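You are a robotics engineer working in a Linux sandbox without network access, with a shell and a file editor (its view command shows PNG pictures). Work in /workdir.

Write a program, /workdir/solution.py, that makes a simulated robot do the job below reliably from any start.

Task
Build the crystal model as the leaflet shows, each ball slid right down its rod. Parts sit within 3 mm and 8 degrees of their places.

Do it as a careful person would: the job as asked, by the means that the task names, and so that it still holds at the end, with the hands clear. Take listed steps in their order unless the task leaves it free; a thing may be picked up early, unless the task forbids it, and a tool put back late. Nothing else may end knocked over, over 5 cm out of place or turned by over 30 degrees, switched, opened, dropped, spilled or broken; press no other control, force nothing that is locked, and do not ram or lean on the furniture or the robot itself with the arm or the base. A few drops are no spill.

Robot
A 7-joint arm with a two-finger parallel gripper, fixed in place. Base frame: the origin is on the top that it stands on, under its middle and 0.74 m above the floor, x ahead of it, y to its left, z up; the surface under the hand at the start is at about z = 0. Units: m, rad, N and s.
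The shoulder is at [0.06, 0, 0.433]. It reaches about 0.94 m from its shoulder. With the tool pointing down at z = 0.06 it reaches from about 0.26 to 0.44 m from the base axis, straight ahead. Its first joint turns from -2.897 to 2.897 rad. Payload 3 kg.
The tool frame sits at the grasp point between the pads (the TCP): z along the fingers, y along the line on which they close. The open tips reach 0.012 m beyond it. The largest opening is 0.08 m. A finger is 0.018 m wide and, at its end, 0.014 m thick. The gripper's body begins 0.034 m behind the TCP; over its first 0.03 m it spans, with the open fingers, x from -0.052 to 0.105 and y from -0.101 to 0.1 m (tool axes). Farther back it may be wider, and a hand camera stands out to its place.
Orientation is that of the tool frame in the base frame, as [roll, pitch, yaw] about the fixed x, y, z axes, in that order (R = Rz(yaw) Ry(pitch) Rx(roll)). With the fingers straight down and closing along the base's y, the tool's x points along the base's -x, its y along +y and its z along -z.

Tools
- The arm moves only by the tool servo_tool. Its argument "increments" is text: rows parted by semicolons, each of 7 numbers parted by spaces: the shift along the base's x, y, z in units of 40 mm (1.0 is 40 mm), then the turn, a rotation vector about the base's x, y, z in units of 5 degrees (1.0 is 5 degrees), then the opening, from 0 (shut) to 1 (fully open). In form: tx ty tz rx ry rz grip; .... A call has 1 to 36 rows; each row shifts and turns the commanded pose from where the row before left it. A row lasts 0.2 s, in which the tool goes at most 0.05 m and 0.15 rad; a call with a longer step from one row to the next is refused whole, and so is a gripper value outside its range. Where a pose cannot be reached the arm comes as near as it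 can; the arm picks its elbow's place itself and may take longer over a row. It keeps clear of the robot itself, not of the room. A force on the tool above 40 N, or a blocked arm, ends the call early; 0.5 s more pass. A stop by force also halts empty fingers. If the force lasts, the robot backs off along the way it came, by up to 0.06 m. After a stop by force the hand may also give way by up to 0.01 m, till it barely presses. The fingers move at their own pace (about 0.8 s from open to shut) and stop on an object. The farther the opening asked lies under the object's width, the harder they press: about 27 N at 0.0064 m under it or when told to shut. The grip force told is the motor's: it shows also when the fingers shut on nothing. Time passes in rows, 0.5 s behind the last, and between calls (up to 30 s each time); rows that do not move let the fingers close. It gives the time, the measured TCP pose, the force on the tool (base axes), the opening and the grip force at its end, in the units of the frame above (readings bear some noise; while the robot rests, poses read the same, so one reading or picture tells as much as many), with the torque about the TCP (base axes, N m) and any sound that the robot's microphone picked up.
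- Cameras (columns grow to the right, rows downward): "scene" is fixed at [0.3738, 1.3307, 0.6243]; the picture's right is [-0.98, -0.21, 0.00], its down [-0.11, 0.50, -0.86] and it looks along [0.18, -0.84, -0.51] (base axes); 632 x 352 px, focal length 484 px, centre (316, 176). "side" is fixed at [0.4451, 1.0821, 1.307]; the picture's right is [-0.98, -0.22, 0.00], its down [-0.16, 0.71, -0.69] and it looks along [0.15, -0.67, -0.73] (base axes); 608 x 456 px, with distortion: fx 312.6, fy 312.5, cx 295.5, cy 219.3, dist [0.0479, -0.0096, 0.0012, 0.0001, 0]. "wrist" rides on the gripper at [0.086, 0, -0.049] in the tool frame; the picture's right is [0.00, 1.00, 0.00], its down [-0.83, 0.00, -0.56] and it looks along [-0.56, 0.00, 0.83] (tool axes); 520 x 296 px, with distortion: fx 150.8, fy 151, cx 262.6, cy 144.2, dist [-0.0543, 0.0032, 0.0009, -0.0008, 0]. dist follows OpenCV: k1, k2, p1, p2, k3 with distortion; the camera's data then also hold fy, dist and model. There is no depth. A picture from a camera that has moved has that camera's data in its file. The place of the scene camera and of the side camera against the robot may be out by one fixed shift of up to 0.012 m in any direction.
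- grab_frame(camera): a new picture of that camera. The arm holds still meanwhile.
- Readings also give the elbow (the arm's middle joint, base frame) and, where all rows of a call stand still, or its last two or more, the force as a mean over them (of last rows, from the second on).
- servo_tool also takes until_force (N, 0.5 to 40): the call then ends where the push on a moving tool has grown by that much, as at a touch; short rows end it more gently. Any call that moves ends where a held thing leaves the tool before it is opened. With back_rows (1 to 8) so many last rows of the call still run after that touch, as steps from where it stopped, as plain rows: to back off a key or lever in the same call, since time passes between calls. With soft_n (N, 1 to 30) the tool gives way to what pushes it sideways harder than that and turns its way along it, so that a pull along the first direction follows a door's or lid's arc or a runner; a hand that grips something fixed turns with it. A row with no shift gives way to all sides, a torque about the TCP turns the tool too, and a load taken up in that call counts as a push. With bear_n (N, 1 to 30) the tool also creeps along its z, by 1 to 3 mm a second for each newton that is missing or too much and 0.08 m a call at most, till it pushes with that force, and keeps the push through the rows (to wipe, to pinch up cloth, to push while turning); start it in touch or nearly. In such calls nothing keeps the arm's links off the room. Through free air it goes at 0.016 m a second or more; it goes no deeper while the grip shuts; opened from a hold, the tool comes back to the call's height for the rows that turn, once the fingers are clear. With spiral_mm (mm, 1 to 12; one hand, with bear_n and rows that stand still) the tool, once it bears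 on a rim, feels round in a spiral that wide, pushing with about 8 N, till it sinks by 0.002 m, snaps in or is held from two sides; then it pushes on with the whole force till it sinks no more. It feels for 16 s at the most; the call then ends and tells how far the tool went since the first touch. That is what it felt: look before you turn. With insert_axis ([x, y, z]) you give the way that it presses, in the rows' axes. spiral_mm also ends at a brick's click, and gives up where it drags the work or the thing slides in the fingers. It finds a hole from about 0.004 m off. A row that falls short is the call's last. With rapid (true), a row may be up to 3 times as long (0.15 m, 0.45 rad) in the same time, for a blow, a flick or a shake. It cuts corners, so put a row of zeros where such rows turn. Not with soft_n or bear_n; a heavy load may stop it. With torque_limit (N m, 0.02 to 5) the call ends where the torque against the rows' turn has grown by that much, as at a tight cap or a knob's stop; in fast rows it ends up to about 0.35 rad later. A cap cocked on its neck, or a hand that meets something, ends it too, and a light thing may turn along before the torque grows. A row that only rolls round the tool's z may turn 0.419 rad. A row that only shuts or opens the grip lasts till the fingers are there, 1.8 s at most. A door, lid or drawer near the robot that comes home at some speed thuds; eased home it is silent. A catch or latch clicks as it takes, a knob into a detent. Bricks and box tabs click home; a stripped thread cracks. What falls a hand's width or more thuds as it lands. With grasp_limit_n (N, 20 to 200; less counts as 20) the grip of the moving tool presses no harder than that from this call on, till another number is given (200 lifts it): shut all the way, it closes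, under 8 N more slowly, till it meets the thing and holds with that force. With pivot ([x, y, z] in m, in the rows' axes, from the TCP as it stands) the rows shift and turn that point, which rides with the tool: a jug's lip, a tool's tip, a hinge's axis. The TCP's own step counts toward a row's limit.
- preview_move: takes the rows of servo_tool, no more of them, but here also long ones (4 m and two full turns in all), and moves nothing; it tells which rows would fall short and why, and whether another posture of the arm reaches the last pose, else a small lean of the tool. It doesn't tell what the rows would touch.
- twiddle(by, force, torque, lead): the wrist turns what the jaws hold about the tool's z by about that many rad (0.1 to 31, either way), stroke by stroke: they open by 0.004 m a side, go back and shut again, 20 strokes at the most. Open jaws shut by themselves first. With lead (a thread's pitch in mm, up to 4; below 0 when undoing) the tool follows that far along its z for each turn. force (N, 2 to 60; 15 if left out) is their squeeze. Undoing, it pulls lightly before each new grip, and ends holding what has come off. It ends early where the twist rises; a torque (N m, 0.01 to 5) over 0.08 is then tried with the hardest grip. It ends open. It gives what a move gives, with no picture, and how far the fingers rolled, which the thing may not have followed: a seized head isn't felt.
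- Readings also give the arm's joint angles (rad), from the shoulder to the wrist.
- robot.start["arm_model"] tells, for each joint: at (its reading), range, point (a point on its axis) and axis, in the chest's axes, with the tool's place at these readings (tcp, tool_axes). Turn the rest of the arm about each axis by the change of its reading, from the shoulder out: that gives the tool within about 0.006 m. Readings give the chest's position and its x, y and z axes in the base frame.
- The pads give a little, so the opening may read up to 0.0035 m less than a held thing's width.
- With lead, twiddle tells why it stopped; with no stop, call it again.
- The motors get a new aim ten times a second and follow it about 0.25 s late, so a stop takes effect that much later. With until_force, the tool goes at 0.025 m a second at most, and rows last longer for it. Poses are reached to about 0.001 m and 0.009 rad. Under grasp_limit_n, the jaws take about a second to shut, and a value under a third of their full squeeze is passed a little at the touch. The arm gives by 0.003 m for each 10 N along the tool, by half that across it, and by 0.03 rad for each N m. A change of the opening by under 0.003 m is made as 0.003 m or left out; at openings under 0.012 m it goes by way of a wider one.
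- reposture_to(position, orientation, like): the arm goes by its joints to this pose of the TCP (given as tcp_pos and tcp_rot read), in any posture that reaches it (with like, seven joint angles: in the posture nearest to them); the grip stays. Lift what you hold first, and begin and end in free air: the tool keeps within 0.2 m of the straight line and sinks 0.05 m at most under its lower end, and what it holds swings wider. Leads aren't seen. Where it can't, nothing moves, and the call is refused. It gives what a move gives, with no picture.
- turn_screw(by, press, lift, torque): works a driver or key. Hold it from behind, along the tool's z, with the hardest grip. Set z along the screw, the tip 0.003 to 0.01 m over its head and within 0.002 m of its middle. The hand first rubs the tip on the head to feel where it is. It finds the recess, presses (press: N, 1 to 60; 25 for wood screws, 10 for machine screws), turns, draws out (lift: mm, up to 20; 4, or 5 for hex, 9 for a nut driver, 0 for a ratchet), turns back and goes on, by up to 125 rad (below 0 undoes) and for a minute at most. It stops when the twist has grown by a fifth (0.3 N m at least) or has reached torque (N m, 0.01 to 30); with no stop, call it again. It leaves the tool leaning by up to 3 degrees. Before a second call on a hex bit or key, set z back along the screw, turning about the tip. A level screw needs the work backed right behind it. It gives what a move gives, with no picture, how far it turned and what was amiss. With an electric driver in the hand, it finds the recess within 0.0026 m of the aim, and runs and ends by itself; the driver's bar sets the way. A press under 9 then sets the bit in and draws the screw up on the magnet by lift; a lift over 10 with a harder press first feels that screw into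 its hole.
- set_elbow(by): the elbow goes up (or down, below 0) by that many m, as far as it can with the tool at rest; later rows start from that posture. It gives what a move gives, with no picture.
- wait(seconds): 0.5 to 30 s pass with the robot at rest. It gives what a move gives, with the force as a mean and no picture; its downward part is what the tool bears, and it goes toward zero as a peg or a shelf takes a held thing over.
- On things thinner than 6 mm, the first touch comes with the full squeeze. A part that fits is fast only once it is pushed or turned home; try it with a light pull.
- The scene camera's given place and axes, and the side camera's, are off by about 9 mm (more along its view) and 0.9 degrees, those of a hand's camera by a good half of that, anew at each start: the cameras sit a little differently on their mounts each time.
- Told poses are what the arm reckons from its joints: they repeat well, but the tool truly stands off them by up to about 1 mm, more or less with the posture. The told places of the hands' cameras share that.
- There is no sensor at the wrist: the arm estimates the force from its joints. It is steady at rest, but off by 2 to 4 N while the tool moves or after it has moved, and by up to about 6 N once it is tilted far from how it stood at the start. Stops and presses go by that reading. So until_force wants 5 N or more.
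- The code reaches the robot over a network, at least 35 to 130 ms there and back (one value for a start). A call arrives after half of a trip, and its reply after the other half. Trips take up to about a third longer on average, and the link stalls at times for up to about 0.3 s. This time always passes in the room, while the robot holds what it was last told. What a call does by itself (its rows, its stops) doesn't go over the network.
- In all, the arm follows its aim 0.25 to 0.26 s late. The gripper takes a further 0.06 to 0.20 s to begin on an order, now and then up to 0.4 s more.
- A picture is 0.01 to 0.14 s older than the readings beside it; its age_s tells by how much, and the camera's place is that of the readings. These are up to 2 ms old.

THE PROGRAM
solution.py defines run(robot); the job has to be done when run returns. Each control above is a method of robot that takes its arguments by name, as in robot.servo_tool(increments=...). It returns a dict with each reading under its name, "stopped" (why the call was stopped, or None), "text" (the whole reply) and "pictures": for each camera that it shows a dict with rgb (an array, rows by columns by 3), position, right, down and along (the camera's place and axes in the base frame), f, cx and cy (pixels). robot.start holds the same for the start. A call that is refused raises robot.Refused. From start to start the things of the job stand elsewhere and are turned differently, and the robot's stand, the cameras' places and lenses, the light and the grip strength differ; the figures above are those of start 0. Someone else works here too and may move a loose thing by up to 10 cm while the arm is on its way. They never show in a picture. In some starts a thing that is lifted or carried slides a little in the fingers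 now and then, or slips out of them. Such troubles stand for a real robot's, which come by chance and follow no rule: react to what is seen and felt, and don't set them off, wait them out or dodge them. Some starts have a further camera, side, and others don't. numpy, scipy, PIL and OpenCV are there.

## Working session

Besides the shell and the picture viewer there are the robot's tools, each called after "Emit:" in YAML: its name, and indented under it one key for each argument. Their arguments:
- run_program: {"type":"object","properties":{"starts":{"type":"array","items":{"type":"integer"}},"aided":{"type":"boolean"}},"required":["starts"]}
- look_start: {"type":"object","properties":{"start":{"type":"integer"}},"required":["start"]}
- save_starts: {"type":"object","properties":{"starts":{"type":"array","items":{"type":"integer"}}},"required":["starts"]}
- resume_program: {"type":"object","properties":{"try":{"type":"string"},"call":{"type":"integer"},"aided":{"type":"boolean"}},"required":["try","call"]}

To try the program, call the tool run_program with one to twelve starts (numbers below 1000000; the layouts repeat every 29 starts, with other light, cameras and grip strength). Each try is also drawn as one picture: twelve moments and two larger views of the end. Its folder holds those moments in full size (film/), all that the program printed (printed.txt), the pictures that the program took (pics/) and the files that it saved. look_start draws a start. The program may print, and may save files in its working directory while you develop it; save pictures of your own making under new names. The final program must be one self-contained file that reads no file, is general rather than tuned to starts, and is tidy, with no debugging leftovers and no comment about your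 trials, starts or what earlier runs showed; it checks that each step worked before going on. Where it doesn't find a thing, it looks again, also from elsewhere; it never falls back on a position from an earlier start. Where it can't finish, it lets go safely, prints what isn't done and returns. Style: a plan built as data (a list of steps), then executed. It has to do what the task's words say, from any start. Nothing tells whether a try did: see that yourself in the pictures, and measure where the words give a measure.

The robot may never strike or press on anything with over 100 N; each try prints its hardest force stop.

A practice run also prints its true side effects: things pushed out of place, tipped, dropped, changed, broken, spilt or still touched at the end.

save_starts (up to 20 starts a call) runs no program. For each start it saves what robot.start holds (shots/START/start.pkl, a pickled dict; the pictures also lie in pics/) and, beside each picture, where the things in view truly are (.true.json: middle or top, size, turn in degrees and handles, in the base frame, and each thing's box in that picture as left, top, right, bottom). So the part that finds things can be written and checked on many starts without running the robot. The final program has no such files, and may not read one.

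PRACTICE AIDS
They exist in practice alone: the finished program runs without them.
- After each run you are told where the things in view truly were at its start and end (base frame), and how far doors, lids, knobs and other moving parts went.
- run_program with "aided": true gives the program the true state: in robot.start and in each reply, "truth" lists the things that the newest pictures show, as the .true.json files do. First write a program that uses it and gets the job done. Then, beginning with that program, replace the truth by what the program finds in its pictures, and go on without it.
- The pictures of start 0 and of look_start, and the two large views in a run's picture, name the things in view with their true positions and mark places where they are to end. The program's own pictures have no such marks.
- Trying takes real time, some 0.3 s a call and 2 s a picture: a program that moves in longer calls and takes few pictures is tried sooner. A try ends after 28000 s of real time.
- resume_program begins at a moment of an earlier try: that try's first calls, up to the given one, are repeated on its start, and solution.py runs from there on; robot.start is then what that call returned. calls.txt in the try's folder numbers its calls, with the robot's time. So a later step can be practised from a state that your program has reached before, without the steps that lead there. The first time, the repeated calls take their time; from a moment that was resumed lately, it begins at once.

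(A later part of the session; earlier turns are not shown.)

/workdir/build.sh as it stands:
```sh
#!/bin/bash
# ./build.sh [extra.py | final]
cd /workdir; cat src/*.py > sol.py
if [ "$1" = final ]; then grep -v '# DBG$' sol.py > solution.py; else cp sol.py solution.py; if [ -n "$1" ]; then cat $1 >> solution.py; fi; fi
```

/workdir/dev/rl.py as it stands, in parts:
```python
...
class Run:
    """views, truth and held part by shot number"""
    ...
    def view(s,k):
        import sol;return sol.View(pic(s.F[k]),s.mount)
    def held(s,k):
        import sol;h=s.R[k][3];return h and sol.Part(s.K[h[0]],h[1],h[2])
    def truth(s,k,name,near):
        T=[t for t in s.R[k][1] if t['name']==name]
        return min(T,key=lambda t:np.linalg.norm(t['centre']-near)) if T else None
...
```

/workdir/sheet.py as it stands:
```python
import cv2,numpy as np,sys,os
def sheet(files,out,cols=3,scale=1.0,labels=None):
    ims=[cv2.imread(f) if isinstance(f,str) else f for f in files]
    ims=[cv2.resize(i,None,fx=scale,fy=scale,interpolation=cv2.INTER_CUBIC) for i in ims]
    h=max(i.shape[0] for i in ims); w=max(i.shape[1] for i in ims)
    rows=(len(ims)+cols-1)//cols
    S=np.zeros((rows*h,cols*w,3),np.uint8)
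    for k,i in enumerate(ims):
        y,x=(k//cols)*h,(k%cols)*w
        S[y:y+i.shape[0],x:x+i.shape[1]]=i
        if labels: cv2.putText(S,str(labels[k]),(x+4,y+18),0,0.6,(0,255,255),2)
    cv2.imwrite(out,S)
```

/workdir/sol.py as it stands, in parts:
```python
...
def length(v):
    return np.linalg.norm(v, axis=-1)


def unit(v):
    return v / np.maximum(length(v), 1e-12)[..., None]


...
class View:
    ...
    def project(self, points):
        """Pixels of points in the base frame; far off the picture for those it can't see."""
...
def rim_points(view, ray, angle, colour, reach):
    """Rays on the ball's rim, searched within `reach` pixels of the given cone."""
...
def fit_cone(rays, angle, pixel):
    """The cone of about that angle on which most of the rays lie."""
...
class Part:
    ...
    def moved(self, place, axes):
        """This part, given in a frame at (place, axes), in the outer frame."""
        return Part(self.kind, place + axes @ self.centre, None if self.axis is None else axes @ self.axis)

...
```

```bash
cd /workdir && cat src/i_job.py; cat dev/rl.py dev/n.sh dev/smoke.py dev/ed.py; ls runs runs/*
```

```text
# ---------------------------------------------------------------- the work

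# (reach, bearing from the work's middle, height, camera's side from outward, tilt), angles in degrees
SURVEY = [(0.55, 0, 0.42, -180, 0), (0.62, -22, 0.33, -205, 10), (0.62, 22, 0.33, -155, 10),
          (0.70, 22, 0.28, -75, 20), (0.70, -22, 0.28, -85, 15), (0.73, -22, 0.28, 0, 25),
          (0.70, 0, 0.30, 0, 25), (0.73, 24, 0.28, 5, 25)]
# Shifts (camera's side, closing line) of the aim at one try after another to get on a rod.
FEELERS = [(0, 0), (0, 0), (0.001, 0), (-0.001, 0), (0, 0.001), (0, -0.001), (0.002, 0), (-0.002, 0)]


class Trouble(Exception):
    """Things aren't as they were thought to be; a new look at the bench may help."""


class GivenUp(Exception):
    """The job can't go on."""


class Builder:
    def __init__(self, robot):
        self.robot, self.arm, self.mount, self.scene = robot, Arm(robot), Mount(robot.start), Scene()
        self.held = None
        self.middle = None

    # -- looking

    def look(self):
        reply = self.robot.grab_frame(camera="wrist")
        view = View(reply["pictures"]["wrist"], self.mount)
        self.truth = reply.get("truth", [])  # DBG
        self.shots = getattr(self, "shots", 0) + 1  # DBG
        record(self.shots, self.truth, self.mount.error, self.held and (self.held.kind.name, self.held.centre, self.held.axis), self.arm.reply["time_s"], self.arm.width)  # DBG
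        return view

    def true(self, part):  # DBG
        near = [t for t in self.truth if t["name"] == part.kind.name]  # DBG
        if near:  # DBG
            shift = (part.kind.above - part.kind.below) / 2 * (UP if part.axis is None else part.axis)  # DBG
            t = min(near, key=lambda t: length(t["centre"] - part.centre - shift))  # DBG
            return "true err %s tilt %s" % (np.round((part.centre + shift - t["centre"]) * 1000, 1), t["tilt"])  # DBG
        return ""  # DBG

    def find_work(self):
        """The bearing of the work: between the red and the green balls."""
        first = bearing(self.arm.place)
        for angle in (first, 0, 1, -1, 2, -2):
            self.travel(polar(0.5, angle, 0.42), tool_axes(angle + np.pi, 0.0))
            view = self.look()
            seen = [[bearing(s.at_height(0.022)) for s in find_balls(view, colour) if reach_of(s.at_height(0.022)) > 0.55]
                    for colour in ("red", "green")]
            if min(map(len, seen)) >= 2:
                return (np.median(seen[0]) + np.median(seen[1])) / 2
        raise GivenUp("the kit wasn't found")

    def survey(self):
        """Looks the bench over from all round and finds everything anew."""
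        first = self.scene.chart is None
        if self.middle is None:
            self.middle = self.find_work()
        for shift in (0, 0.2, -0.2):
            views = []
            for reach, side, height, yaw, tilt in SURVEY:
                angle = self.middle + shift + np.radians(side)
                self.travel(polar(reach, angle, height), tool_axes(angle + np.radians(yaw), np.radians(tilt)))
                views.append(self.look())
            sightings = [seen for view in views for colour, height in (("red", 0.02), ("green", 0.023), ("blue", 0.04))
                         for seen in find_balls(view, colour, height)]
            if (not first or calibrate(self.mount, sightings)) and self.scene.map(views, sightings):
                note("survey", self.mount.error, [p.kind.name[0] + ("" if p.upright else "?") for p in self.scene.parts], len(self.scene.trays))  # DBG
                self.middle = bearing(self.scene.base_place)
                return
        raise GivenUp("the model's base wasn't found")

    def look_round(self, part):
        """Looks at a ball from several sides, low and close, to tell how its bore lies."""
        views, out = [], bearing(part.centre)
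        for yaw in np.radians([-180, -120, -60, 0]) + out:
            axes = tool_axes(yaw, np.radians([-10, 0, 10, 20])[:, None] + np.zeros(5))
            places = part.centre + np.linspace(0, 0.06, 5)[:, None] * heading(yaw) + 0.05 * UP
            for rise in (0, 0.04, 0.08, 0.14):
                room = margin(self.scene, np.broadcast_to(places + rise * UP, (4, 5, 3)), axes, self.arm.opening,
                              self.scene.obstacles())
                if room.max() > 1:
                    tilt, far = np.unravel_index(np.argmax((room > 1) * (10 - np.abs(np.arange(5) - 2))), room.shape)
                    self.travel(places[far] + rise * UP, axes[tilt, far])
                    self.descend(places[far] + rise * UP)
                    views.append(self.look())
                    break
        seen = [s for s in (sight(view, part.centre, part.kind.colour, 5.0) for view in views) if s]
        if not seen:
            raise Trouble(f"a {part.kind.name} has gone")
        colour, centre = part.kind.colour, triangulate(seen)
        found = standing_stem(colour, centre, views) or identify(colour, centre, views, self.scene.part_blobs(part))
        part.kind, part.centre, part.axis = found.kind, found.centre, found.axis

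    # -- moving

    def clear_height(self):
        return TRAVEL_HEIGHT + (length(self.held.centre) + self.held.kind.below if self.held else 0.015)

    def rise(self):
        aim = self.arm.aim[0]
        if aim[2] < self.clear_height() - 0.001 and not self.arm.line(aim * LEVEL + self.clear_height() * UP):
            raise Trouble("the way up was blocked")

    def travel(self, place, axes):
        """Goes over the rods to a place above this one."""
        self.rise()
        if not self.arm.swing(place * LEVEL + max(place[2], self.clear_height()) * UP, axes):
            raise Trouble("the arm was stopped on its way")
        self.arm.rest()

    def descend(self, place, axes=None, gently=False):
        limits = {"speed": 0.025, "until_force": 9} if gently else {"speed": 0.1}
        if not self.arm.line(place, axes, rest=3, **limits):
            raise Trouble("the way down was blocked")

    # -- handling

    def holding(self):
        return -0.0055 < self.arm.width - self.held.kind.width < 0.003

    def take(self, part, axes, room):
        """Picks a part up; it is measured twice on the way down."""
        kind = part.kind
        self.travel(tool_place(part, axes), axes)
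        high = self.look()
        if not self.scene.unchanged(high, part.centre):
            raise Trouble("the parts have been moved")
        self.arm.opening = opening_for(kind)
        self.descend(tool_place(part, axes) + 0.035 * UP, gently=room < 0.6)
        low = self.look()
        seen = [s for s in (sight(view, part.centre, kind.colour, 4.0) for view in (high, low)) if s]
        if not seen or seen[-1].view is not low or length(triangulate(seen) - part.centre) > 0.006:
            raise Trouble(f"the {kind.name} isn't where it was")
        note("  low", (triangulate(seen) - part.centre) * 1000, (seen[-1].centre - part.centre) * 1000, [round(float(s.support), 2) for s in seen], "#", self.shots)  # DBG
        part.centre = seen[-1].at_height((part.centre[2] + seen[-1].centre[2]) / 2)
        if part.axis is not None and not kind.stemmed:
            part.axis = bore_axis(low, kind, part.centre, part.axis)
        note("   ", self.true(part))  # DBG
        place = tool_place(part, axes)
        self.arm.line(place + 0.026 * UP, speed=0.04)
        if not self.arm.line(place, speed=0.025, rest=2, until_force=8) and length(self.arm.place - place) > 0.004:
            raise Trouble(f"the fingers met something beside the {kind.name}")
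        note("    at", (self.arm.place - place) * 1000, self.arm.reply["stopped"] or "")  # DBG
        self.held = part.within(self.arm.place, self.arm.axes)
        self.arm.grip(0.0)
        if not self.holding():
            self.held = None
            self.arm.grip(opening_for(kind))
            raise Trouble(f"the {kind.name} wasn't caught")
        self.scene.parts.remove(part)
        self.arm.line(self.arm.aim[0] + 0.024 * UP, speed=0.04)
        note("    got", self.arm.width, self.arm.force, self.arm.reply["stopped"] or "")  # DBG

    def check_held(self, view):
        """Measures the part in the hand anew; gives how far its lower end has shifted."""
        before = self.held
        now = examine(view, before) if self.holding() else None
        if now is None:
            raise Trouble(f"the {before.kind.name} has slipped")
        self.held = now
        note("   held", now.centre * 1000, "moved", (now.centre - before.centre) * 1000, "lean", np.degrees((view.tool_axes @ now.axis)[:2] @ unit(view.tool_axes[:2, :2].T).T).round(1) if now.axis is not None else None, self.true(now.moved(view.tool_place, view.tool_axes)), "#", self.shots)  # DBG
        return length(now.mouth - before.mouth) if now.axis is not None else 0.0

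    def let_go(self):
        self.arm.grip(opening_for(self.held.kind) + 0.001)
        self.held = None

    def shift(self, part, room, axes, place, turned):
        """Takes a part and sets it down on the bench."""
        note("shift", part.kind.name, part.centre, part.axis, room, place, np.degrees(np.arcsin([axes[2, 0], turned[2, 0]])))  # DBG
        self.take(part, axes, room)
        self.travel(place, turned)
        self.check_held(self.look())
        self.descend(place + 0.02 * UP, gently=room < 0.6)
        self.arm.line(place, speed=0.02, rest=1, until_force=6)
        put = self.held.moved(self.arm.place, self.arm.axes)
        self.let_go()
        self.arm.rest(1.0)
        self.arm.line(self.arm.aim[0] + 0.03 * UP, speed=0.04)
        self.scene.parts.append(put)
        self.look_round(put)
        note("   put", put.centre, put.axis, self.true(put))  # DBG

    def fetch(self, step, rods):
        """Gets an upright part of the step's kind into the hand, held so that it can go on one of the rods."""
        for _ in range(6):
            upright = [part for part in self.scene.parts if part.kind is step.kind and part.upright]
            if upright:
                room, part, axes = choose_pick(self.scene, upright, rods)
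                note("pick", step.kind.name, part.centre, "r", reach_of(part.centre), "room", room, "tilt", np.degrees(np.arcsin(axes[2, 0])), "t", self.arm.reply["time_s"])  # DBG
                if room < 0.45:
                    carry = choose_carry(self.scene, part)
                    if carry[0] > room + 0.1:
                        self.shift(part, *carry)
                        continue
                return self.take(part, axes, room)
            for part in self.scene.parts:
                if part.kind.colour == step.kind.colour and not part.upright:
                    self.look_round(part)
                    if part.kind is step.kind:
                        break
            else:
                raise Trouble(f"no {step.kind.name} is in sight")
            if not part.upright:
                move = choose_turn(self.scene, part) if part.axis is not None else (-np.inf,)
                self.shift(part, *(move if move[0] > 0.25 else choose_carry(self.scene, part)))
        raise Trouble(f"the {step.kind.name} couldn't be stood up")

    def over_rod(self, rod, axes):
        """The pose in which the held part's lower end is on the rod's tip."""
        lean = axes @ self.held.axis
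        if angle_between(lean, UP) > np.radians(2 if self.held.kind.stemmed else 4):
            axes = turn_onto(lean, UP) @ axes
        return self.scene.tip(rod) - axes @ self.held.mouth, axes

    def approach(self, rods):
        """Brings the held part over one of the rods; gives the rod and the view from there."""
        for _ in range(4):
            room, rod, axes = choose_rod(self.scene, self.held, rods)
            note("  rod", rod, room)  # DBG
            self.travel(*self.over_rod(rod, axes))
            view = self.look()
            self.check_held(view)
            if not self.scene.refit_base([view], self.held):
                self.survey()
                continue
            axes = self.over_rod(rod, axes)[1]
            if thread_margins(self.scene, self.held.kind, rod, self.held.mouth, axes) > min(room, 1) - 0.25:
                return rod, view
        raise Trouble("no clear way to the rod was found")

    def thread(self, rods):
        """Lowers the held part on to one of the rods and lets it slide; gives the rod."""
        rod, high = self.approach(rods)
        depth = insertion(self.held.kind)
        for feeler in FEELERS:
            place, axes = self.over_rod(rod, self.arm.aim[1])
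            self.descend(place + 0.012 * UP, axes)
            view = self.look()
            self.check_held(view)
            if not self.scene.refit_base([high, view], self.held):
                raise Trouble("the base has been moved")
            place, axes = self.over_rod(rod, axes)
            place = place + unit(axes[:, :2].T * LEVEL).T @ feeler
            self.arm.line(place + 0.003 * UP, axes, speed=0.02, rest=1)
            note("    over", (self.arm.place - place) * 1000)  # DBG
            self.arm.line(place - depth * UP, speed=0.015, until_force=6)
            sunk = place[2] - self.arm.place[2]
            note("    in", (self.arm.place - place) * 1000, self.arm.force, self.arm.reply["stopped"] or "")  # DBG
            moved = self.check_held(self.look())
            if sunk > 0.65 * depth and moved < 0.004:
                self.let_go()
                return rod
            note("    RETRY")  # DBG
            self.arm.line(self.arm.aim[0] + (sunk + 0.01) * UP, speed=0.03)
        raise Trouble("the part wouldn't go on its rod")

    def seated(self, rod, step):
        """Whether the part is seen right down its rod."""
        wanted = self.scene.on_rod(rod, step)
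        self.arm.line(self.arm.aim[0] + 0.04 * UP, speed=0.08, rest=2)
        for k in range(5):
            if k:
                yaw = bearing(wanted.centre) - k * np.pi / 2 + np.pi / 4
                self.travel(wanted.centre + 0.03 * heading(yaw), tool_axes(yaw, 0.0))
            seen = sight(self.look(), wanted.centre, step.kind.colour)
            note("  seat", k, seen and ((seen.centre - wanted.centre) * 1000, round(float(seen.miss(wanted.centre)) * 1000, 1), seen.support), self.true(wanted), "#", self.shots)  # DBG
            if seen and seen.miss(wanted.centre) < 0.0025 and length(seen.centre - wanted.centre) < 0.02:
                return True
        return False

    def do(self, step):
        """Puts one part on the model."""
        rods = tuple(rod for rod in step.rods if step not in self.scene.stacks[rod])
        for _ in range(6):
            try:
                if self.held is None:
                    self.fetch(step, rods)
                rod = self.thread(rods)
                if not self.seated(rod, step):
                    raise Trouble(f"the {step.kind.name} isn't down its rod")
                self.scene.stacks[rod].append(step)
                return
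            except Trouble as trouble:
                print(f"Looking again: {trouble}.")
                note("TROUBLE", trouble, self.arm.reply["stopped"], self.arm.width, self.arm.reply["time_s"], "#", self.shots)  # DBG
                if self.held and not self.holding():
                    self.held = None
                self.survey()
        raise GivenUp(f"the {step.kind.name} couldn't be put on {step.where}")


def run(robot):
    builder, done = Builder(robot), 0
    try:
        builder.survey()
        for step in PLAN:
            builder.do(step)
            done += 1
        builder.rise()
        print("The model is built.")
    except (GivenUp, Trouble, robot.Refused) as reason:
        print(f"Stopped: {reason}. Not done:", "; ".join(f"{s.kind.name} on {s.where}" for s in PLAN[done:]))
import sys,glob,json,pickle,re;sys.path.insert(0,'/workdir')
import numpy as np,cv2
from sheet import sheet
def rundir(n,s=None): return sorted(glob.glob('/workdir/runs/%03d_start%s'%(n,'*' if s is None else s)))[0]
def files(d): return sorted(glob.glob(d+'/pics/*_wrist.png'),key=lambda f:int(f.split('/')[-1].split('_')[0]))
def pic(f):
    j=json.load(open(f[:-3]+'json'));j['rgb']=cv2.imread(f)[...,::-1].copy();return j
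def crop(f,box,z):
    x0,y0,x1,y1=box
    return cv2.resize(cv2.imread(f)[y0:y1,x0:x1],None,fx=z,fy=z,interpolation=cv2.INTER_CUBIC)
def main():
    # rl.py RUN[:START] out zoom x0,y0,x1,y1 cols shots...
    a=sys.argv;d=rundir(*[int(v) for v in a[1].split(':')]);F=files(d)
    box=[int(v) for v in a[4].split(',')];ks=[int(v) for v in a[6:]]
    sheet([crop(F[k],box,float(a[3])) for k in ks],a[2],int(a[5]),1.0,ks)
def records(d):
    out={}
    try: f=open(d+'/looks.pkl','rb')
    except FileNotFoundError: return out
    while True:
        try: r=pickle.load(f);out[r[0]]=r
        except EOFError: return out
class Run:
    """views, truth and held part by shot number"""
    def __init__(s,n,start):
        import sol,os
        s.d=rundir(n,start);s.F=files(s.d);s.R=records(s.d);s.start=start
        p=f'/workdir/shots/{start}/start.pkl'
        s.mount=sol.Mount(pickle.load(open(p if os.path.exists(p) else s.d+'/start.pkl','rb')))
        if s.R: s.mount.error=s.R[max(s.R)][2]
        s.K={k.name:k for k in (sol.RED,sol.BLUE,sol.GREEN,sol.LONG_GREEN)}
    def view(s,k):
        import sol;return sol.View(pic(s.F[k]),s.mount)
    def held(s,k):
        import sol;h=s.R[k][3];return h and sol.Part(s.K[h[0]],h[1],h[2])
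    def truth(s,k,name,near):
        T=[t for t in s.R[k][1] if t['name']==name]
        return min(T,key=lambda t:np.linalg.norm(t['centre']-near)) if T else None
if __name__=='__main__': main()
#!/bin/bash
# n.sh RUN START : notes, short
grep -v -e '^   id' -e '^   support' -e '^   st ' /workdir/runs/$(printf %03d $1)_start$2/notes.txt | sed 's/stopped in row [0-9]*: the force on the tool changed.*/STOP/; s/  */ /g; s/\[ /[/g; s/ \]/]/g; s/\(\.[0-9]\)[0-9][0-9][0-9]\b/\1/g' 
"""replays a run's pictures through solution.py with an ideal arm: smoke.py RUN[:START] [shots]"""
import sys,os,runpy;sys.path.insert(0,'/workdir/dev')
from rl import *
from scipy.spatial.transform import Rotation as Ro
d=rundir(*[int(v) for v in sys.argv[1].split(':')]);F=files(d);N=int(sys.argv[2]) if len(sys.argv)>2 else 15
s=int(d.split('start')[-1]);st=pickle.load(open(f'/workdir/shots/{s}/start.pkl','rb'))
class End(BaseException):pass
class R:
    class Refused(Exception):pass
    start=st;k=0;p=np.array(st['tcp_pos']);R=Ro.from_euler('xyz',st['tcp_rot']);w=.08;asked=.08
    def r(s): return dict(tcp_pos=list(s.p),tcp_rot=list(s.R.as_euler('xyz')),contact_force=[0,0,0],gripper_width=s.w,gripper_force=0,stopped=None,text='',time_s=0.)
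    def servo_tool(s,increments,**k):
        for row in increments.split(';'):
            v=np.array(row.split(),float);s.p=s.p+v[:3]*.04;s.R=Ro.from_rotvec(np.radians(v[3:6]*5))*s.R
            if v[6]>0: s.w=s.asked=v[6]*.08
            else: s.w=0.0125 if s.asked<.03 else s.asked-.011
        return s.r()
    def reposture_to(s,position,orientation,like): s.p=np.array(position);s.R=Ro.from_euler('xyz',orientation);return s.r()
    def wait(s,seconds): return s.r()
    def grab_frame(s,camera):
        s.k+=1
        if s.k>N: raise End
        return dict(pictures={'wrist':pic(F[s.k])})
os.makedirs('/tmp/sm',exist_ok=True);os.chdir('/tmp/sm');os.system('rm -f *')
try: runpy.run_path('/workdir/solution.py')['run'](R())
except End: print('smoke ok')
def sub(f,a,b):
    s=open('/workdir/src/'+f).read(); assert s.count(a)==1,(f,s.count(a),a); open('/workdir/src/'+f,'w').write(s.replace(a,b))
def swap(f,start,end,new):
    s=open('/workdir/src/'+f).read(); i=s.index(start); j=s.index(end,i+1) if end else len(s); open('/workdir/src/'+f,'w').write(s[:i]+new+s[j:])
runs:
003_start0
004_start0
005_start0
005_start13
005_start2
005_start23
005_start24
005_start9
006_start0
007_start0
008_start2
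009_start0
009_start1
009_start13
009_start23
009_start24
009_start3
009_start4
009_start5
010_start0
010_start1
010_start13
010_start23
010_start24
010_start3
010_start4
010_start5

runs/003_start0:
calls.txt
film
film.png
log.pkl
pics
printed.txt
solution.py

runs/004_start0:
calls.txt
film
film.png
log.pkl
pics
printed.txt
solution.py

runs/005_start0:
calls.txt
film
film.png
log.pkl
pics
printed.txt
solution.py

runs/005_start13:
calls.txt
film
film.png
log.pkl
pics
printed.txt
solution.py

runs/005_start2:
calls.txt
film
film.png
log.pkl
pics
printed.txt
solution.py

runs/005_start23:
calls.txt
film
film.png
log.pkl
mount.pkl
pics
printed.txt
solution.py

runs/005_start24:
calls.txt
film
film.png
log.pkl
mount.pkl
pics
printed.txt
solution.py

runs/005_start9:
calls.txt
film
film.png
log.pkl
pics
printed.txt
solution.py

runs/006_start0:
calls.txt
film
film.png
log.pkl
pics
printed.txt
solution.py

runs/007_start0:
calls.txt
film
film.png
pics
printed.txt
solution.py

runs/008_start2:
calls.txt
film
film.png
notes.txt
pics
printed.txt
solution.py

runs/009_start0:
calls.txt
film
film.png
pics
printed.txt
solution.py

runs/009_start1:
calls.txt
film
film.png
pics
printed.txt
solution.py

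runs/009_start13:
calls.txt
film
film.png
pics
printed.txt
solution.py

runs/009_start23:
calls.txt
film
film.png
pics
printed.txt
solution.py

runs/009_start24:
calls.txt
film
film.png
pics
printed.txt
solution.py

runs/009_start3:
calls.txt
film
film.png
pics
printed.txt
solution.py

runs/009_start4:
calls.txt
film
film.png
pics
printed.txt
solution.py

runs/009_start5:
calls.txt
film
film.png
pics
printed.txt
solution.py

runs/010_start0:
calls.txt
film
film.png
looks.pkl
notes.txt
pics
printed.txt
solution.py

runs/010_start1:
calls.txt
film
film.png
looks.pkl
notes.txt
pics
printed.txt
solution.py

runs/010_start13:
calls.txt
film
film.png
looks.pkl
notes.txt
pics
printed.txt
solution.py

runs/010_start23:
calls.txt
film
film.png
looks.pkl
notes.txt
pics
printed.txt
solution.py

runs/010_start24:
calls.txt
film
film.png
looks.pkl
notes.txt
pics
printed.txt
solution.py

runs/010_start3:
calls.txt
film
film.png
looks.pkl
notes.txt
pics
printed.txt
solution.py

runs/010_start4:
calls.txt
film
film.png
looks.pkl
pics
printed.txt
solution.py

runs/010_start5:
calls.txt
film
film.png
looks.pkl
notes.txt
pics
printed.txt
solution.py
```

```bash
cd /workdir && for s in 13 24; do echo == $s; grep -v -e '^   id' -e '^   support' -e '^   st ' runs/010_start$s/notes.txt | cut -c1-220 | head -70; done
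```

```text
== 13
   base [ 0.1201 -1.8574 -0.4885] 0.822
survey [ 0.0025 -0.0005  0.0057 -0.0026 -0.0078 -0.0048] ['l', 'l', 'l', 'l', 't', 'r', 'r', 'r', 'p', 'r', 'p', 'p', 'r', 'r?', 'p?'] 2
pick red ball [0.3091 0.7687 0.0218] r 0.808 room 1.016 tilt 20.000 t 32.500
  low [ 0.5957 -0.1528 -0.2344] [ 0.5553 -0.5539 -0.8619] [1.0, 1.0] # 11
     mouth 0.931 [0.9 1.4]
    true err [ 0.8 -0.6  0.4] tilt 0
    at [-0.2001 -0.0778  1.0267] 
    got 0.028 [ 0.4 -0.6 -1.2] 
  rod 0 2.156
     mouth 0.427 [10.7  5.1]
   held [ 0.6931 -0.2429  4.6427] moved [ 0.9098 -0.4255 -0.3658] lean [12.   5.2] true err [1.1 0.3 1.1] tilt 2 # 12
   base [-0.1507  0.0734  1.0125] 0.963
     mouth 0.456 [ 0.8 -0.3]
   held [ 0.4942 -0.2309  4.7703] moved [-0.1989  0.0121  0.1276] lean [0.1 0.2] true err [ 1.1 -0.  -0.1] tilt 15 # 13
   base [ 0.1296 -0.2183 -0.1619] 0.942
    over [-0.4279  0.1856  3.4393]
    in [-0.6279  0.0856  0.2393] [-2.9  1.   3.3] stopped in row 3: the force on the tool changed by as much as was asked; the commanded pose now lies on the row's line, as far along as the tool got
     mouth 0.453 [ 0.8 -0. ]
   held [ 0.621  -0.2266  4.6728] moved [ 0.1268  0.0043 -0.0975] lean [0.1 0.3] true err [0.8 0.1 0.2] tilt 15 # 14
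    RETRY
     mouth 0.464 [ 1.  -0.6]
   held [ 0.669  -0.2177  4.6492] moved [ 0.0481  0.0089 -0.0236] lean [0.1 0.2] true err [ 0.7 -0.   0.6] tilt 15 # 15
   base [-0.069   0.0491 -0.1573] 0.935
    over [ 0.3066 -0.3661  3.0883]
    in [ 0.1066 -0.4661  0.7883] [-3.2 -0.2  2.4] stopped in row 3: the force on the tool changed by as much as was asked; the commanded pose now lies on the row's line, as far along as the tool got
     mouth 0.445 [0.5 0.7]
   held [ 0.5867 -0.2443  4.6559] moved [-0.0823 -0.0266  0.0066] lean [0.1 0.2] true err [ 0.4 -0.5  0.2] tilt 14 # 16
    RETRY
     mouth 0.445 [ 0.9 -0.4]
   held [ 0.6056 -0.2162  4.6627] moved [0.0189 0.0281 0.0068] lean [0.1 0.2] true err [ 1.4 -0.2 -0. ] tilt 14 # 17
   base [ 0.108  -0.0378  0.0845] 0.939
    over [ 1.0527 -0.0771  2.8592]
    in [ 1.1527 -0.0771  0.7592] [-1.2 -0.3  2.3] stopped in row 3: the force on the tool changed by as much as was asked; the commanded pose now lies on the row's line, as far along as the tool got
     mouth 0.453 [0.7 0.6]
   held [ 0.5447 -0.2196  4.6415] moved [-0.0609 -0.0034 -0.0212] lean [0.1 0.2] true err [ 0.3 -0.3  0.1] tilt 14 # 18
    RETRY
     mouth 0.452 [0.5 0.7]
   held [ 0.5255 -0.2119  4.6353] moved [-0.0192  0.0077 -0.0061] lean [0.1 0.2] true err [ 0.6 -0.6  0.2] tilt 14 # 19
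   base [-0.1431 -0.0304  0.0205] 0.921
    over [-0.7887  0.136   2.8202]
    in [-1.9887  1.536  -9.9798] [-1.9  2.9  1.4] stopped in row 6: the force on the tool changed by as much as was asked; the commanded pose now lies on the row's line, as far along as the tool got
     mouth 0.477 [ 1.6 -0.6]
   held [ 0.6281 -0.2233  4.5618] moved [ 0.1026 -0.0114 -0.0735] lean [0.2 0.3] true err [ 0.3  0.2 -0.4] tilt 13 # 20
  seat 0 (array([-1.3951, -0.7173, -6.8151]), 0.7, 0.984375) true err [ 1.  -0.   0.3] tilt 0 # 21
pick two-stemmed blue ball [0.3578 0.6676 0.0505] r 0.731 room 3.225 tilt 15.000 t 84.700
  low [-0.0948 -0.2059 -2.1938] [-0.0497 -0.2343 -2.1114] [0.47, 0.69] # 23
    true err [ 0.3 -0.7 -0.6] tilt 0
    at [ 0.1796 -0.1091  0.7867] 
    got 0.000 [-1.2  0.5 -1.2] stopped in row 4: the held thing left the tool; the commanded pose is now the measured one
  rod 0 2.734
TROUBLE the two-stemmed blue ball has slipped None 0.000 105.000 # 24
   base [ 0.1595 -1.832  -0.5031] 0.799
survey [ 0.0025 -0.0005  0.0057 -0.0026 -0.0078 -0.0048] ['l', 'l', 'l', 'l', 'r', 'p', 'r', 'r', 'r', 'p', 't?', 'p', 'p?', 'r'] 2
shift two-stemmed blue ball [0.4075 0.6393 0.0203] [-0.6334 -0.1621  0.7566] 0.483 [0.2021 0.6579 0.075 ] [39.     -1.8331]
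  low [-0.3573 -0.0585 -2.7336] [-0.28   -0.0973 -2.3814] [0.86, 0.89] # 38
    true err [ 0.3  0.2 -0.9] tilt 99
    at [-0.3254  0.2862 -0.708 ] 
TROUBLE the two-stemmed blue ball wasn't caught None 0.027 200.400 # 38
   base [-0.1251 -1.943  -0.4438] 0.799
survey [ 0.0025 -0.0005  0.0057 -0.0026 -0.0078 -0.0048] ['l', 'l', 'l', 'l', 'r', 'r', 'r', 'p', 'r', 'p', 't?', 'p', 'r', 'p?'] 2
shift two-stemmed blue ball [0.4033 0.6397 0.0209] [ 0.8554 -0.2054  0.4756] 0.768 [0.2547 0.6166 0.0313] [0. 0.]
  low [ 0.0611  0.6729 -0.7804] [-0.0726  2.4314 -2.5947] [0.8, 0.69] # 52
    true err [ 0.4  0.9 -0.4] tilt 81
TROUBLE the fingers met something beside the two-stemmed blue ball stopped in row 6: the force on the tool changed by as much as was asked; the commanded pose now lies on the row's line, as far along as the tool got 0.02
   base [-0.1168 -1.6398 -0.5308] 0.810
survey [ 0.0025 -0.0005  0.0057 -0.0026 -0.0078 -0.0048] ['l', 'l', 'l', 'l', 'r', 'r', 'r', 'r', 'p', 'p', 't?', 'r?', 'p', 'p?'] 2
shift two-stemmed blue ball [0.4034 0.6396 0.0212] [ 0.8525 -0.2809  0.4409] 0.768 [0.2909 0.5859 0.0303] [5. 5.]
  low [ 0.1429  0.5965 -0.8742] [ 0.2776  2.6688 -3.3146] [0.84, 0.86] # 66
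    true err [ 0.7  0.9 -0.4] tilt 81
TROUBLE the fingers met something beside the two-stemmed blue ball stopped in row 6: the force on the tool changed by as much as was asked; the commanded pose now lies on the row's line, as far along as the tool got 0.02
== 24
   base [-0.2558  1.5407 -0.4628] 0.857
survey [-0.004  -0.0018 -0.0025  0.0004  0.0043 -0.0003] ['l', 'l', 'l', 'l', 't', 'r', 'r', 'r', 'p', 'r', 'p', 'p', 'p', 'r', 'r?'] 2
pick red ball [0.7788 0.2619 0.021 ] r 0.765 room 1.119 tilt 10.000 t 31.600
  low [-0.1291  0.3743  0.8648] [-0.0637 -0.5842 -0.2984] [1.0, 1.0] # 11
     mouth 0.905 [ 0.9 -1.3]
    true err [-0.2  0.4 -0.1] tilt 0
    at [-0.1592  0.0652 -0.1137] 
    got 0.027 [-0.7  0.2  0. ] 
  rod 0 2.049
     mouth 0.484 [1.1 1.8]
   held [1.3378 0.6473 3.4307] moved [ 1.3843  0.4811 -0.4457] lean [-0.   0.1] true err [-0.5  0.1 -0.2] tilt 0 # 12
   base [-0.0909 -0.0159  0.4125] 0.936
     mouth 0.500 [-2.3 -0.8]
   held [1.2079 0.721  3.6761] moved [-0.1299  0.0738  0.2454] lean [-0.  0.] true err [-0.2  0.3  0.7] tilt 2 # 13
   base [ 0.0236  0.0022 -0.103 ] 0.907
    over [-0.2605  0.1157  2.9426]
    in [ 0.8395  0.0157 -4.6574] [3.3 0.  0.6] stopped in row 6: the force on the tool changed by as much as was asked; the commanded pose now lies on the row's line, as far along as the tool got
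     mouth 0.517 [-2.3 -0.9]
   held [1.322  0.7055 3.5836] moved [ 0.1142 -0.0156 -0.0925] lean [-0.1  0. ] true err [-0.5  0.2 -0. ] tilt 3 # 14
    RETRY
     mouth 0.533 [-2.1 -0.5]
   held [1.309 0.694 3.601] moved [-0.013  -0.0115  0.0175] lean [-0.   0.1] true err [-0.7  0.1 -0.2] tilt 3 # 15
   base [-0.0577  0.1237 -0.1719] 0.893
    over [-0.9648 -0.545   2.4106]
    in [ 0.1352 -0.245  -2.2894] [ 1.4 -0.1  2.3] stopped in row 5: the force on the tool changed by as much as was asked; the commanded pose now lies on the row's line, as far along as the tool got
     mouth 0.558 [-2.8 -1.3]
   held [1.3337 0.7256 3.5789] moved [ 0.0246  0.0317 -0.0221] lean [-2.9 -1.2] true err [-0.5 -0.   0.6] tilt 3 # 16
    RETRY
     mouth 0.564 [0.1 0.5]
   held [1.3675 0.6987 3.5494] moved [ 0.0338 -0.027  -0.0295] lean [-2.8 -1.2] true err [-0.5  0.9  0.6] tilt 3 # 17
   base [ 0.057  -0.1604  0.1361] 0.919
    over [-1.6142  0.2151  2.5563]
    in [ 0.2858 -0.8849 -3.9437] [ 4.3 -0.5  0.7] stopped in row 5: the force on the tool changed by as much as was asked; the commanded pose now lies on the row's line, as far along as the tool got
     mouth 0.523 [0.1 0.5]
   held [1.356  0.6983 3.5568] moved [-0.0114 -0.0004  0.0074] lean [-3.3 -1.2] true err [-0.7  0.6  0.3] tilt 4 # 18
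    RETRY
     mouth 0.599 [-0.4 -0.1]
   held [1.3876 0.6952 3.5681] moved [ 0.0315 -0.0031  0.0113] lean [-2.6 -1.1] true err [-1.2  0.2  0.4] tilt 4 # 19
   base [-0.1164  0.0968 -0.0617] 0.925
    over [-1.6567  0.7277  1.9225]
    in [-1.5567  0.8277  0.4225] [0.7 1.5 1.8] stopped in row 3: the force on the tool changed by as much as was asked; the commanded pose now lies on the row's line, as far along as the tool got
     mouth 0.588 [-0.4  0.2]
   held [1.3942 0.6683 3.4874] moved [ 0.0066 -0.0269 -0.0807] lean [-2.6 -1.1] true err [-0.9  0.6 -0.2] tilt 4 # 20
    RETRY
     mouth 0.573 [-0.5 -0.1]
   held [1.5    0.6626 3.4103] moved [ 0.1058 -0.0057 -0.0771] lean [-2.6 -1.1] true err [-0.2  0.9  0.1] tilt 4 # 21
   base [0.2184 0.0087 0.0741] 0.920
    over [ 0.0884 -0.123   3.3863]
    in [ 1.0884  0.077  -4.6137] [4.3 0.2 0.8] stopped in row 6: the force on the tool changed by as much as was asked; the commanded pose now lies on the row's line, as far along as the tool got
     mouth 0.600 [-1.   0.2]
   held [1.3845 0.7029 3.5115] moved [-0.1155  0.0403  0.1011] lean [-3.2 -1.1] true err [-1.   0.6  0.7] tilt 5 # 22
    RETRY
     mouth 0.630 [-1.5 -0.1]
   held [1.2721 0.744  3.6118] moved [-0.1124  0.0411  0.1003] lean [-2.8 -1.4] true err [-0.8  0.9  0.4] tilt 5 # 23
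   base [-0.0727 -0.003  -0.0089] 0.914
    over [-2.142   0.2998  3.3856]
    in [-0.042  -0.6002 -1.7144] [ 1.9 -0.1  1.4] stopped in row 5: the force on the tool changed by as much as was asked; the commanded pose now lies on the row's line, as far along as the tool got
     mouth 0.564 [-1.1  0.6]
   held [1.4294 0.6678 3.4977] moved [ 0.1572 -0.0762 -0.1141] lean [-3.3 -1.4] true err [-0.3  0.2 -0.2] tilt 5 # 24
    RETRY
     mouth 0.614 [-1.1  0.2]
   held [1.5053 0.704  3.4535] moved [ 0.0759  0.0362 -0.0442] lean [-2.6 -1.4] true err [-0.3 -0.1  0. ] tilt 4 # 25
   base [-0.0813 -0.0466 -0.0763] 0.920
    over [-1.7313  0.4795  2.772 ]
    in [ 0.0687 -0.6205 -8.628 ] [ 1.6 -1.2 -0.4] stopped in row 6: the force on the tool changed by as much as was asked; the commanded pose now lies on the row's line, as far along as the tool got
     mouth 0.630 [-0.9  0.2]
   held [1.5042 0.6791 3.4322] moved [-0.0011 -0.0249 -0.0213] lean [-2.8 -1.5] true err [-0.4  0.1  0.4] tilt 5 # 26
  seat 0 (array([-1.8719, -0.5679, -7.2853]), 0.5, 1.0) true err [-0.6  0.5 -0.3] tilt 0 # 27
pick two-stemmed blue ball [0.7111 0.3185 0.0488] r 0.725 room 3.257 tilt 15.000 t 110.800
  low [-0.7929  0.6302  2.1682] [-0.5898  0.0157  1.0666] [0.52, 0.7] # 29
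```

View /workdir/start0/pics/000_scene.png

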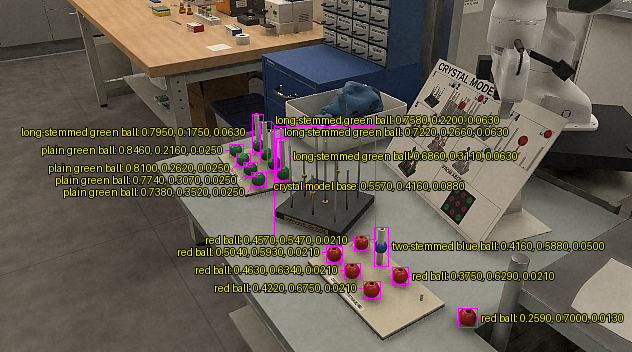

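```bash
cd /workdir && grep -v -e '^   id' -e '^   support' -e '^   st ' runs/010_start24/notes.txt | sed 's/stopped in row [0-9]*: the force on the tool changed.*/STOP/' | cut -c1-220 | tail -n +70; python dev/rl.py 10:24 /tmp/a.png 1.5 100,0,420,296 3 28 29 30 31 38 39
```

```text
  low [-0.7929  0.6302  2.1682] [-0.5898  0.0157  1.0666] [0.52, 0.7] # 29
    true err [-0.4  0.3 -0.7] tilt 0
    at [ 0.3309 -0.004   0.1742] 
    got 0.012 [-0.2  1.2 -1. ] 
  rod 0 2.277
TROUBLE the two-stemmed blue ball has slipped None 0.012 133.000 # 30
   base [-0.4072 -2.2581 -0.6347] 0.861
survey [-0.004  -0.0018 -0.0025  0.0004  0.0043 -0.0003] ['l', 'l', 'l', 'l', 'r', 'r', 'r', 'r', 'p', 'p', 'p', 'r?', 'p'] 2
  rod 0 2.277
TROUBLE the two-stemmed blue ball has slipped None 0.011 175.300 # 39
   base [-0.2809 -2.3231 -0.4677] 0.855
survey [-0.004  -0.0018 -0.0025  0.0004  0.0043 -0.0003] ['l', 'l', 'l', 'l', 'r', 'r', 'r', 'r', 'p', 'p', 'p', 'p', 'r?'] 2
  rod 0 2.276
TROUBLE the two-stemmed blue ball has slipped None 0.011 220.900 # 48
```

View /tmp/a.png

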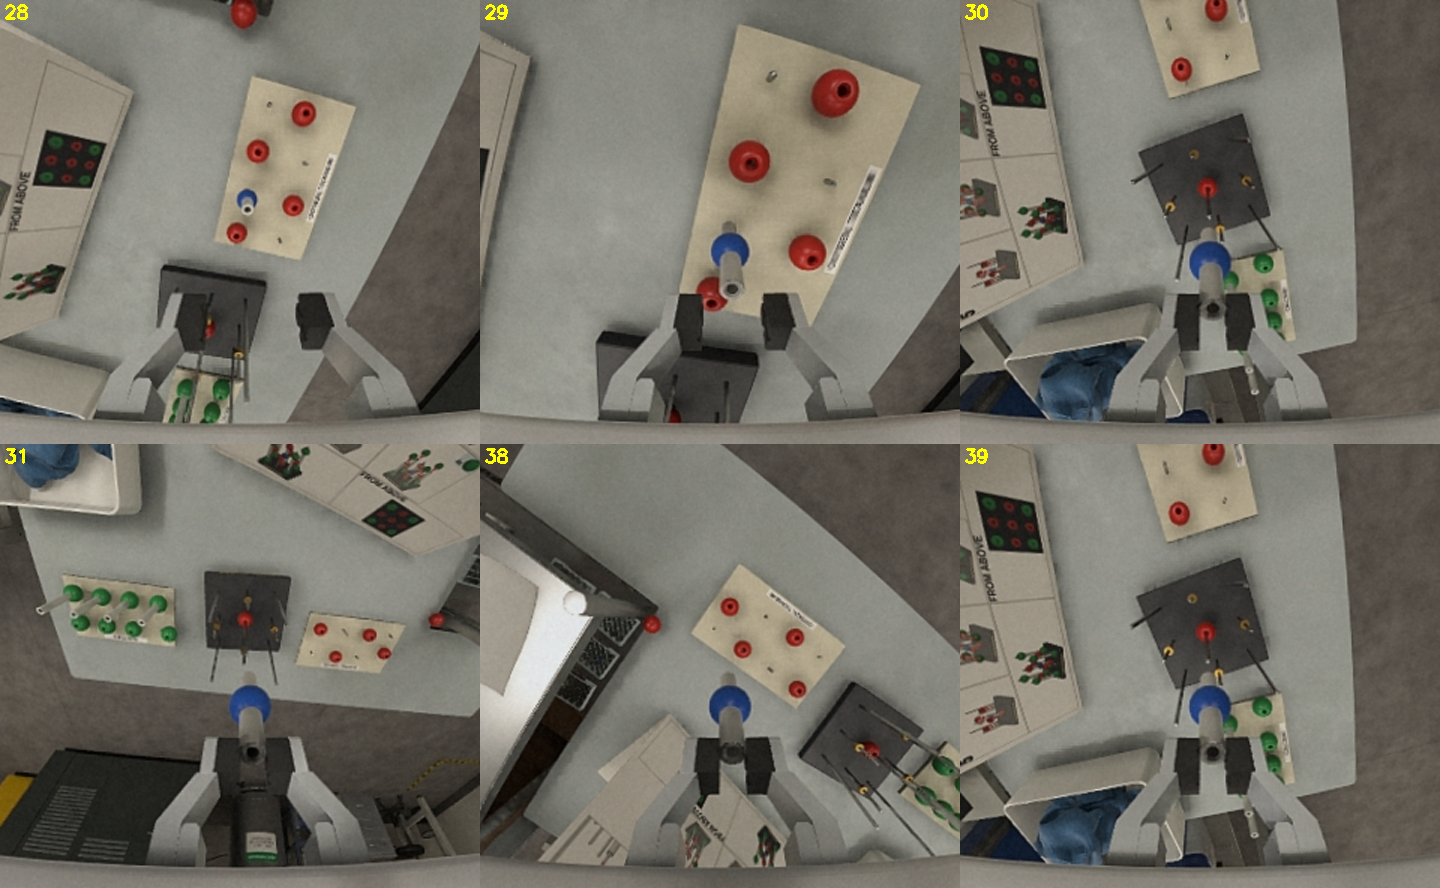

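```bash
cd /workdir && ./build.sh && cat > /tmp/t.py <<'E'
import sys;sys.path.insert(0,'/workdir/dev')
from rl import *
import sol
from sol import *
np.set_printoptions(precision=4,suppress=True)
r=Run(10,24)
for k in (30,39,48):
    v=r.view(k);h=r.held(k)
    g=h.moved(v.tool_place,v.tool_axes)
    t=r.truth(k,h.kind.name,g.centre)
    print(k,g.centre,t and (t['centre'],t['tilt']))
    d=length(g.centre-v.place);ray=unit(g.centre-v.place);ang=np.arcsin(.013/d)
    for reach in (3,8):
        rim=rim_points(v,ray,ang,'blue',reach)
        print(len(rim), fit_cone(rim,ang,1/v.f) if len(rim)>3 else None,ang)
    uv=v.project(g.centre);print(uv)
    u,w=uv.round().astype(int)
    print(v.rgb[w,u-18:u+19:2].round().astype(int).T)
E
python /tmp/t.py; python dev/rl.py 10:24 /tmp/a.png 8 230,140,300,220 3 30 39 48
```

```text
30 [0.7018 0.0913 0.2768] ([0.704, 0.091, 0.257], 0)
7 None 0.10306641900541755
17 (array([-0.1034, -0.497 , -0.8616]), np.float64(0.09104716547246251), np.float64(0.265625)) 0.10306641900541755
[265.6307 187.1364]
[[152 149 153 151 152 144 134 131 130 128 123 115 108 102  60  66  61  42
   37]
 [152 150 154 151 154 147 132 127 126 122 116 111 101 109 101 116 107  92
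   77]
 [142 140 144 142 148 147 123 113 111 111 105  99  93  93  64  72  64  48
   38]]
39 [0.7027 0.0917 0.2767] ([0.704, 0.091, 0.257], 0)
7 None 0.10306641900541753
18 (array([-0.1006, -0.5   , -0.8602]), np.float64(0.09085676159637969), np.float64(0.28125)) 0.10306641900541753
[265.6307 187.1364]
[[153 150 152 153 153 142 140 135 134 131 126 118 108 106  64  64  52  36
   57]
 [155 152 153 154 155 146 137 130 129 126 121 113 104 113 100 107  99  86
   86]
 [145 142 145 146 149 146 128 117 118 112 109 102  94  98  66  67  56  42
   49]]
48 [0.7026 0.0909 0.2763] ([0.704, 0.09, 0.257], 1)
8 None 0.10306641900541758
20 (array([-0.0967, -0.5028, -0.859 ]), np.float64(0.09090952968778009), np.float64(0.3125)) 0.10306641900541758
[265.6307 187.1364]
[[154 155 155 153 155 142 143 137 135 135 127 117 107 109  73  65  54  38
   78]
 [154 157 157 152 158 146 140 133 130 127 124 113 103 116 105 105 101  90
   99]
 [145 146 147 145 154 147 132 118 115 113 111 102  92 101  75  66  58  44
   63]]
```

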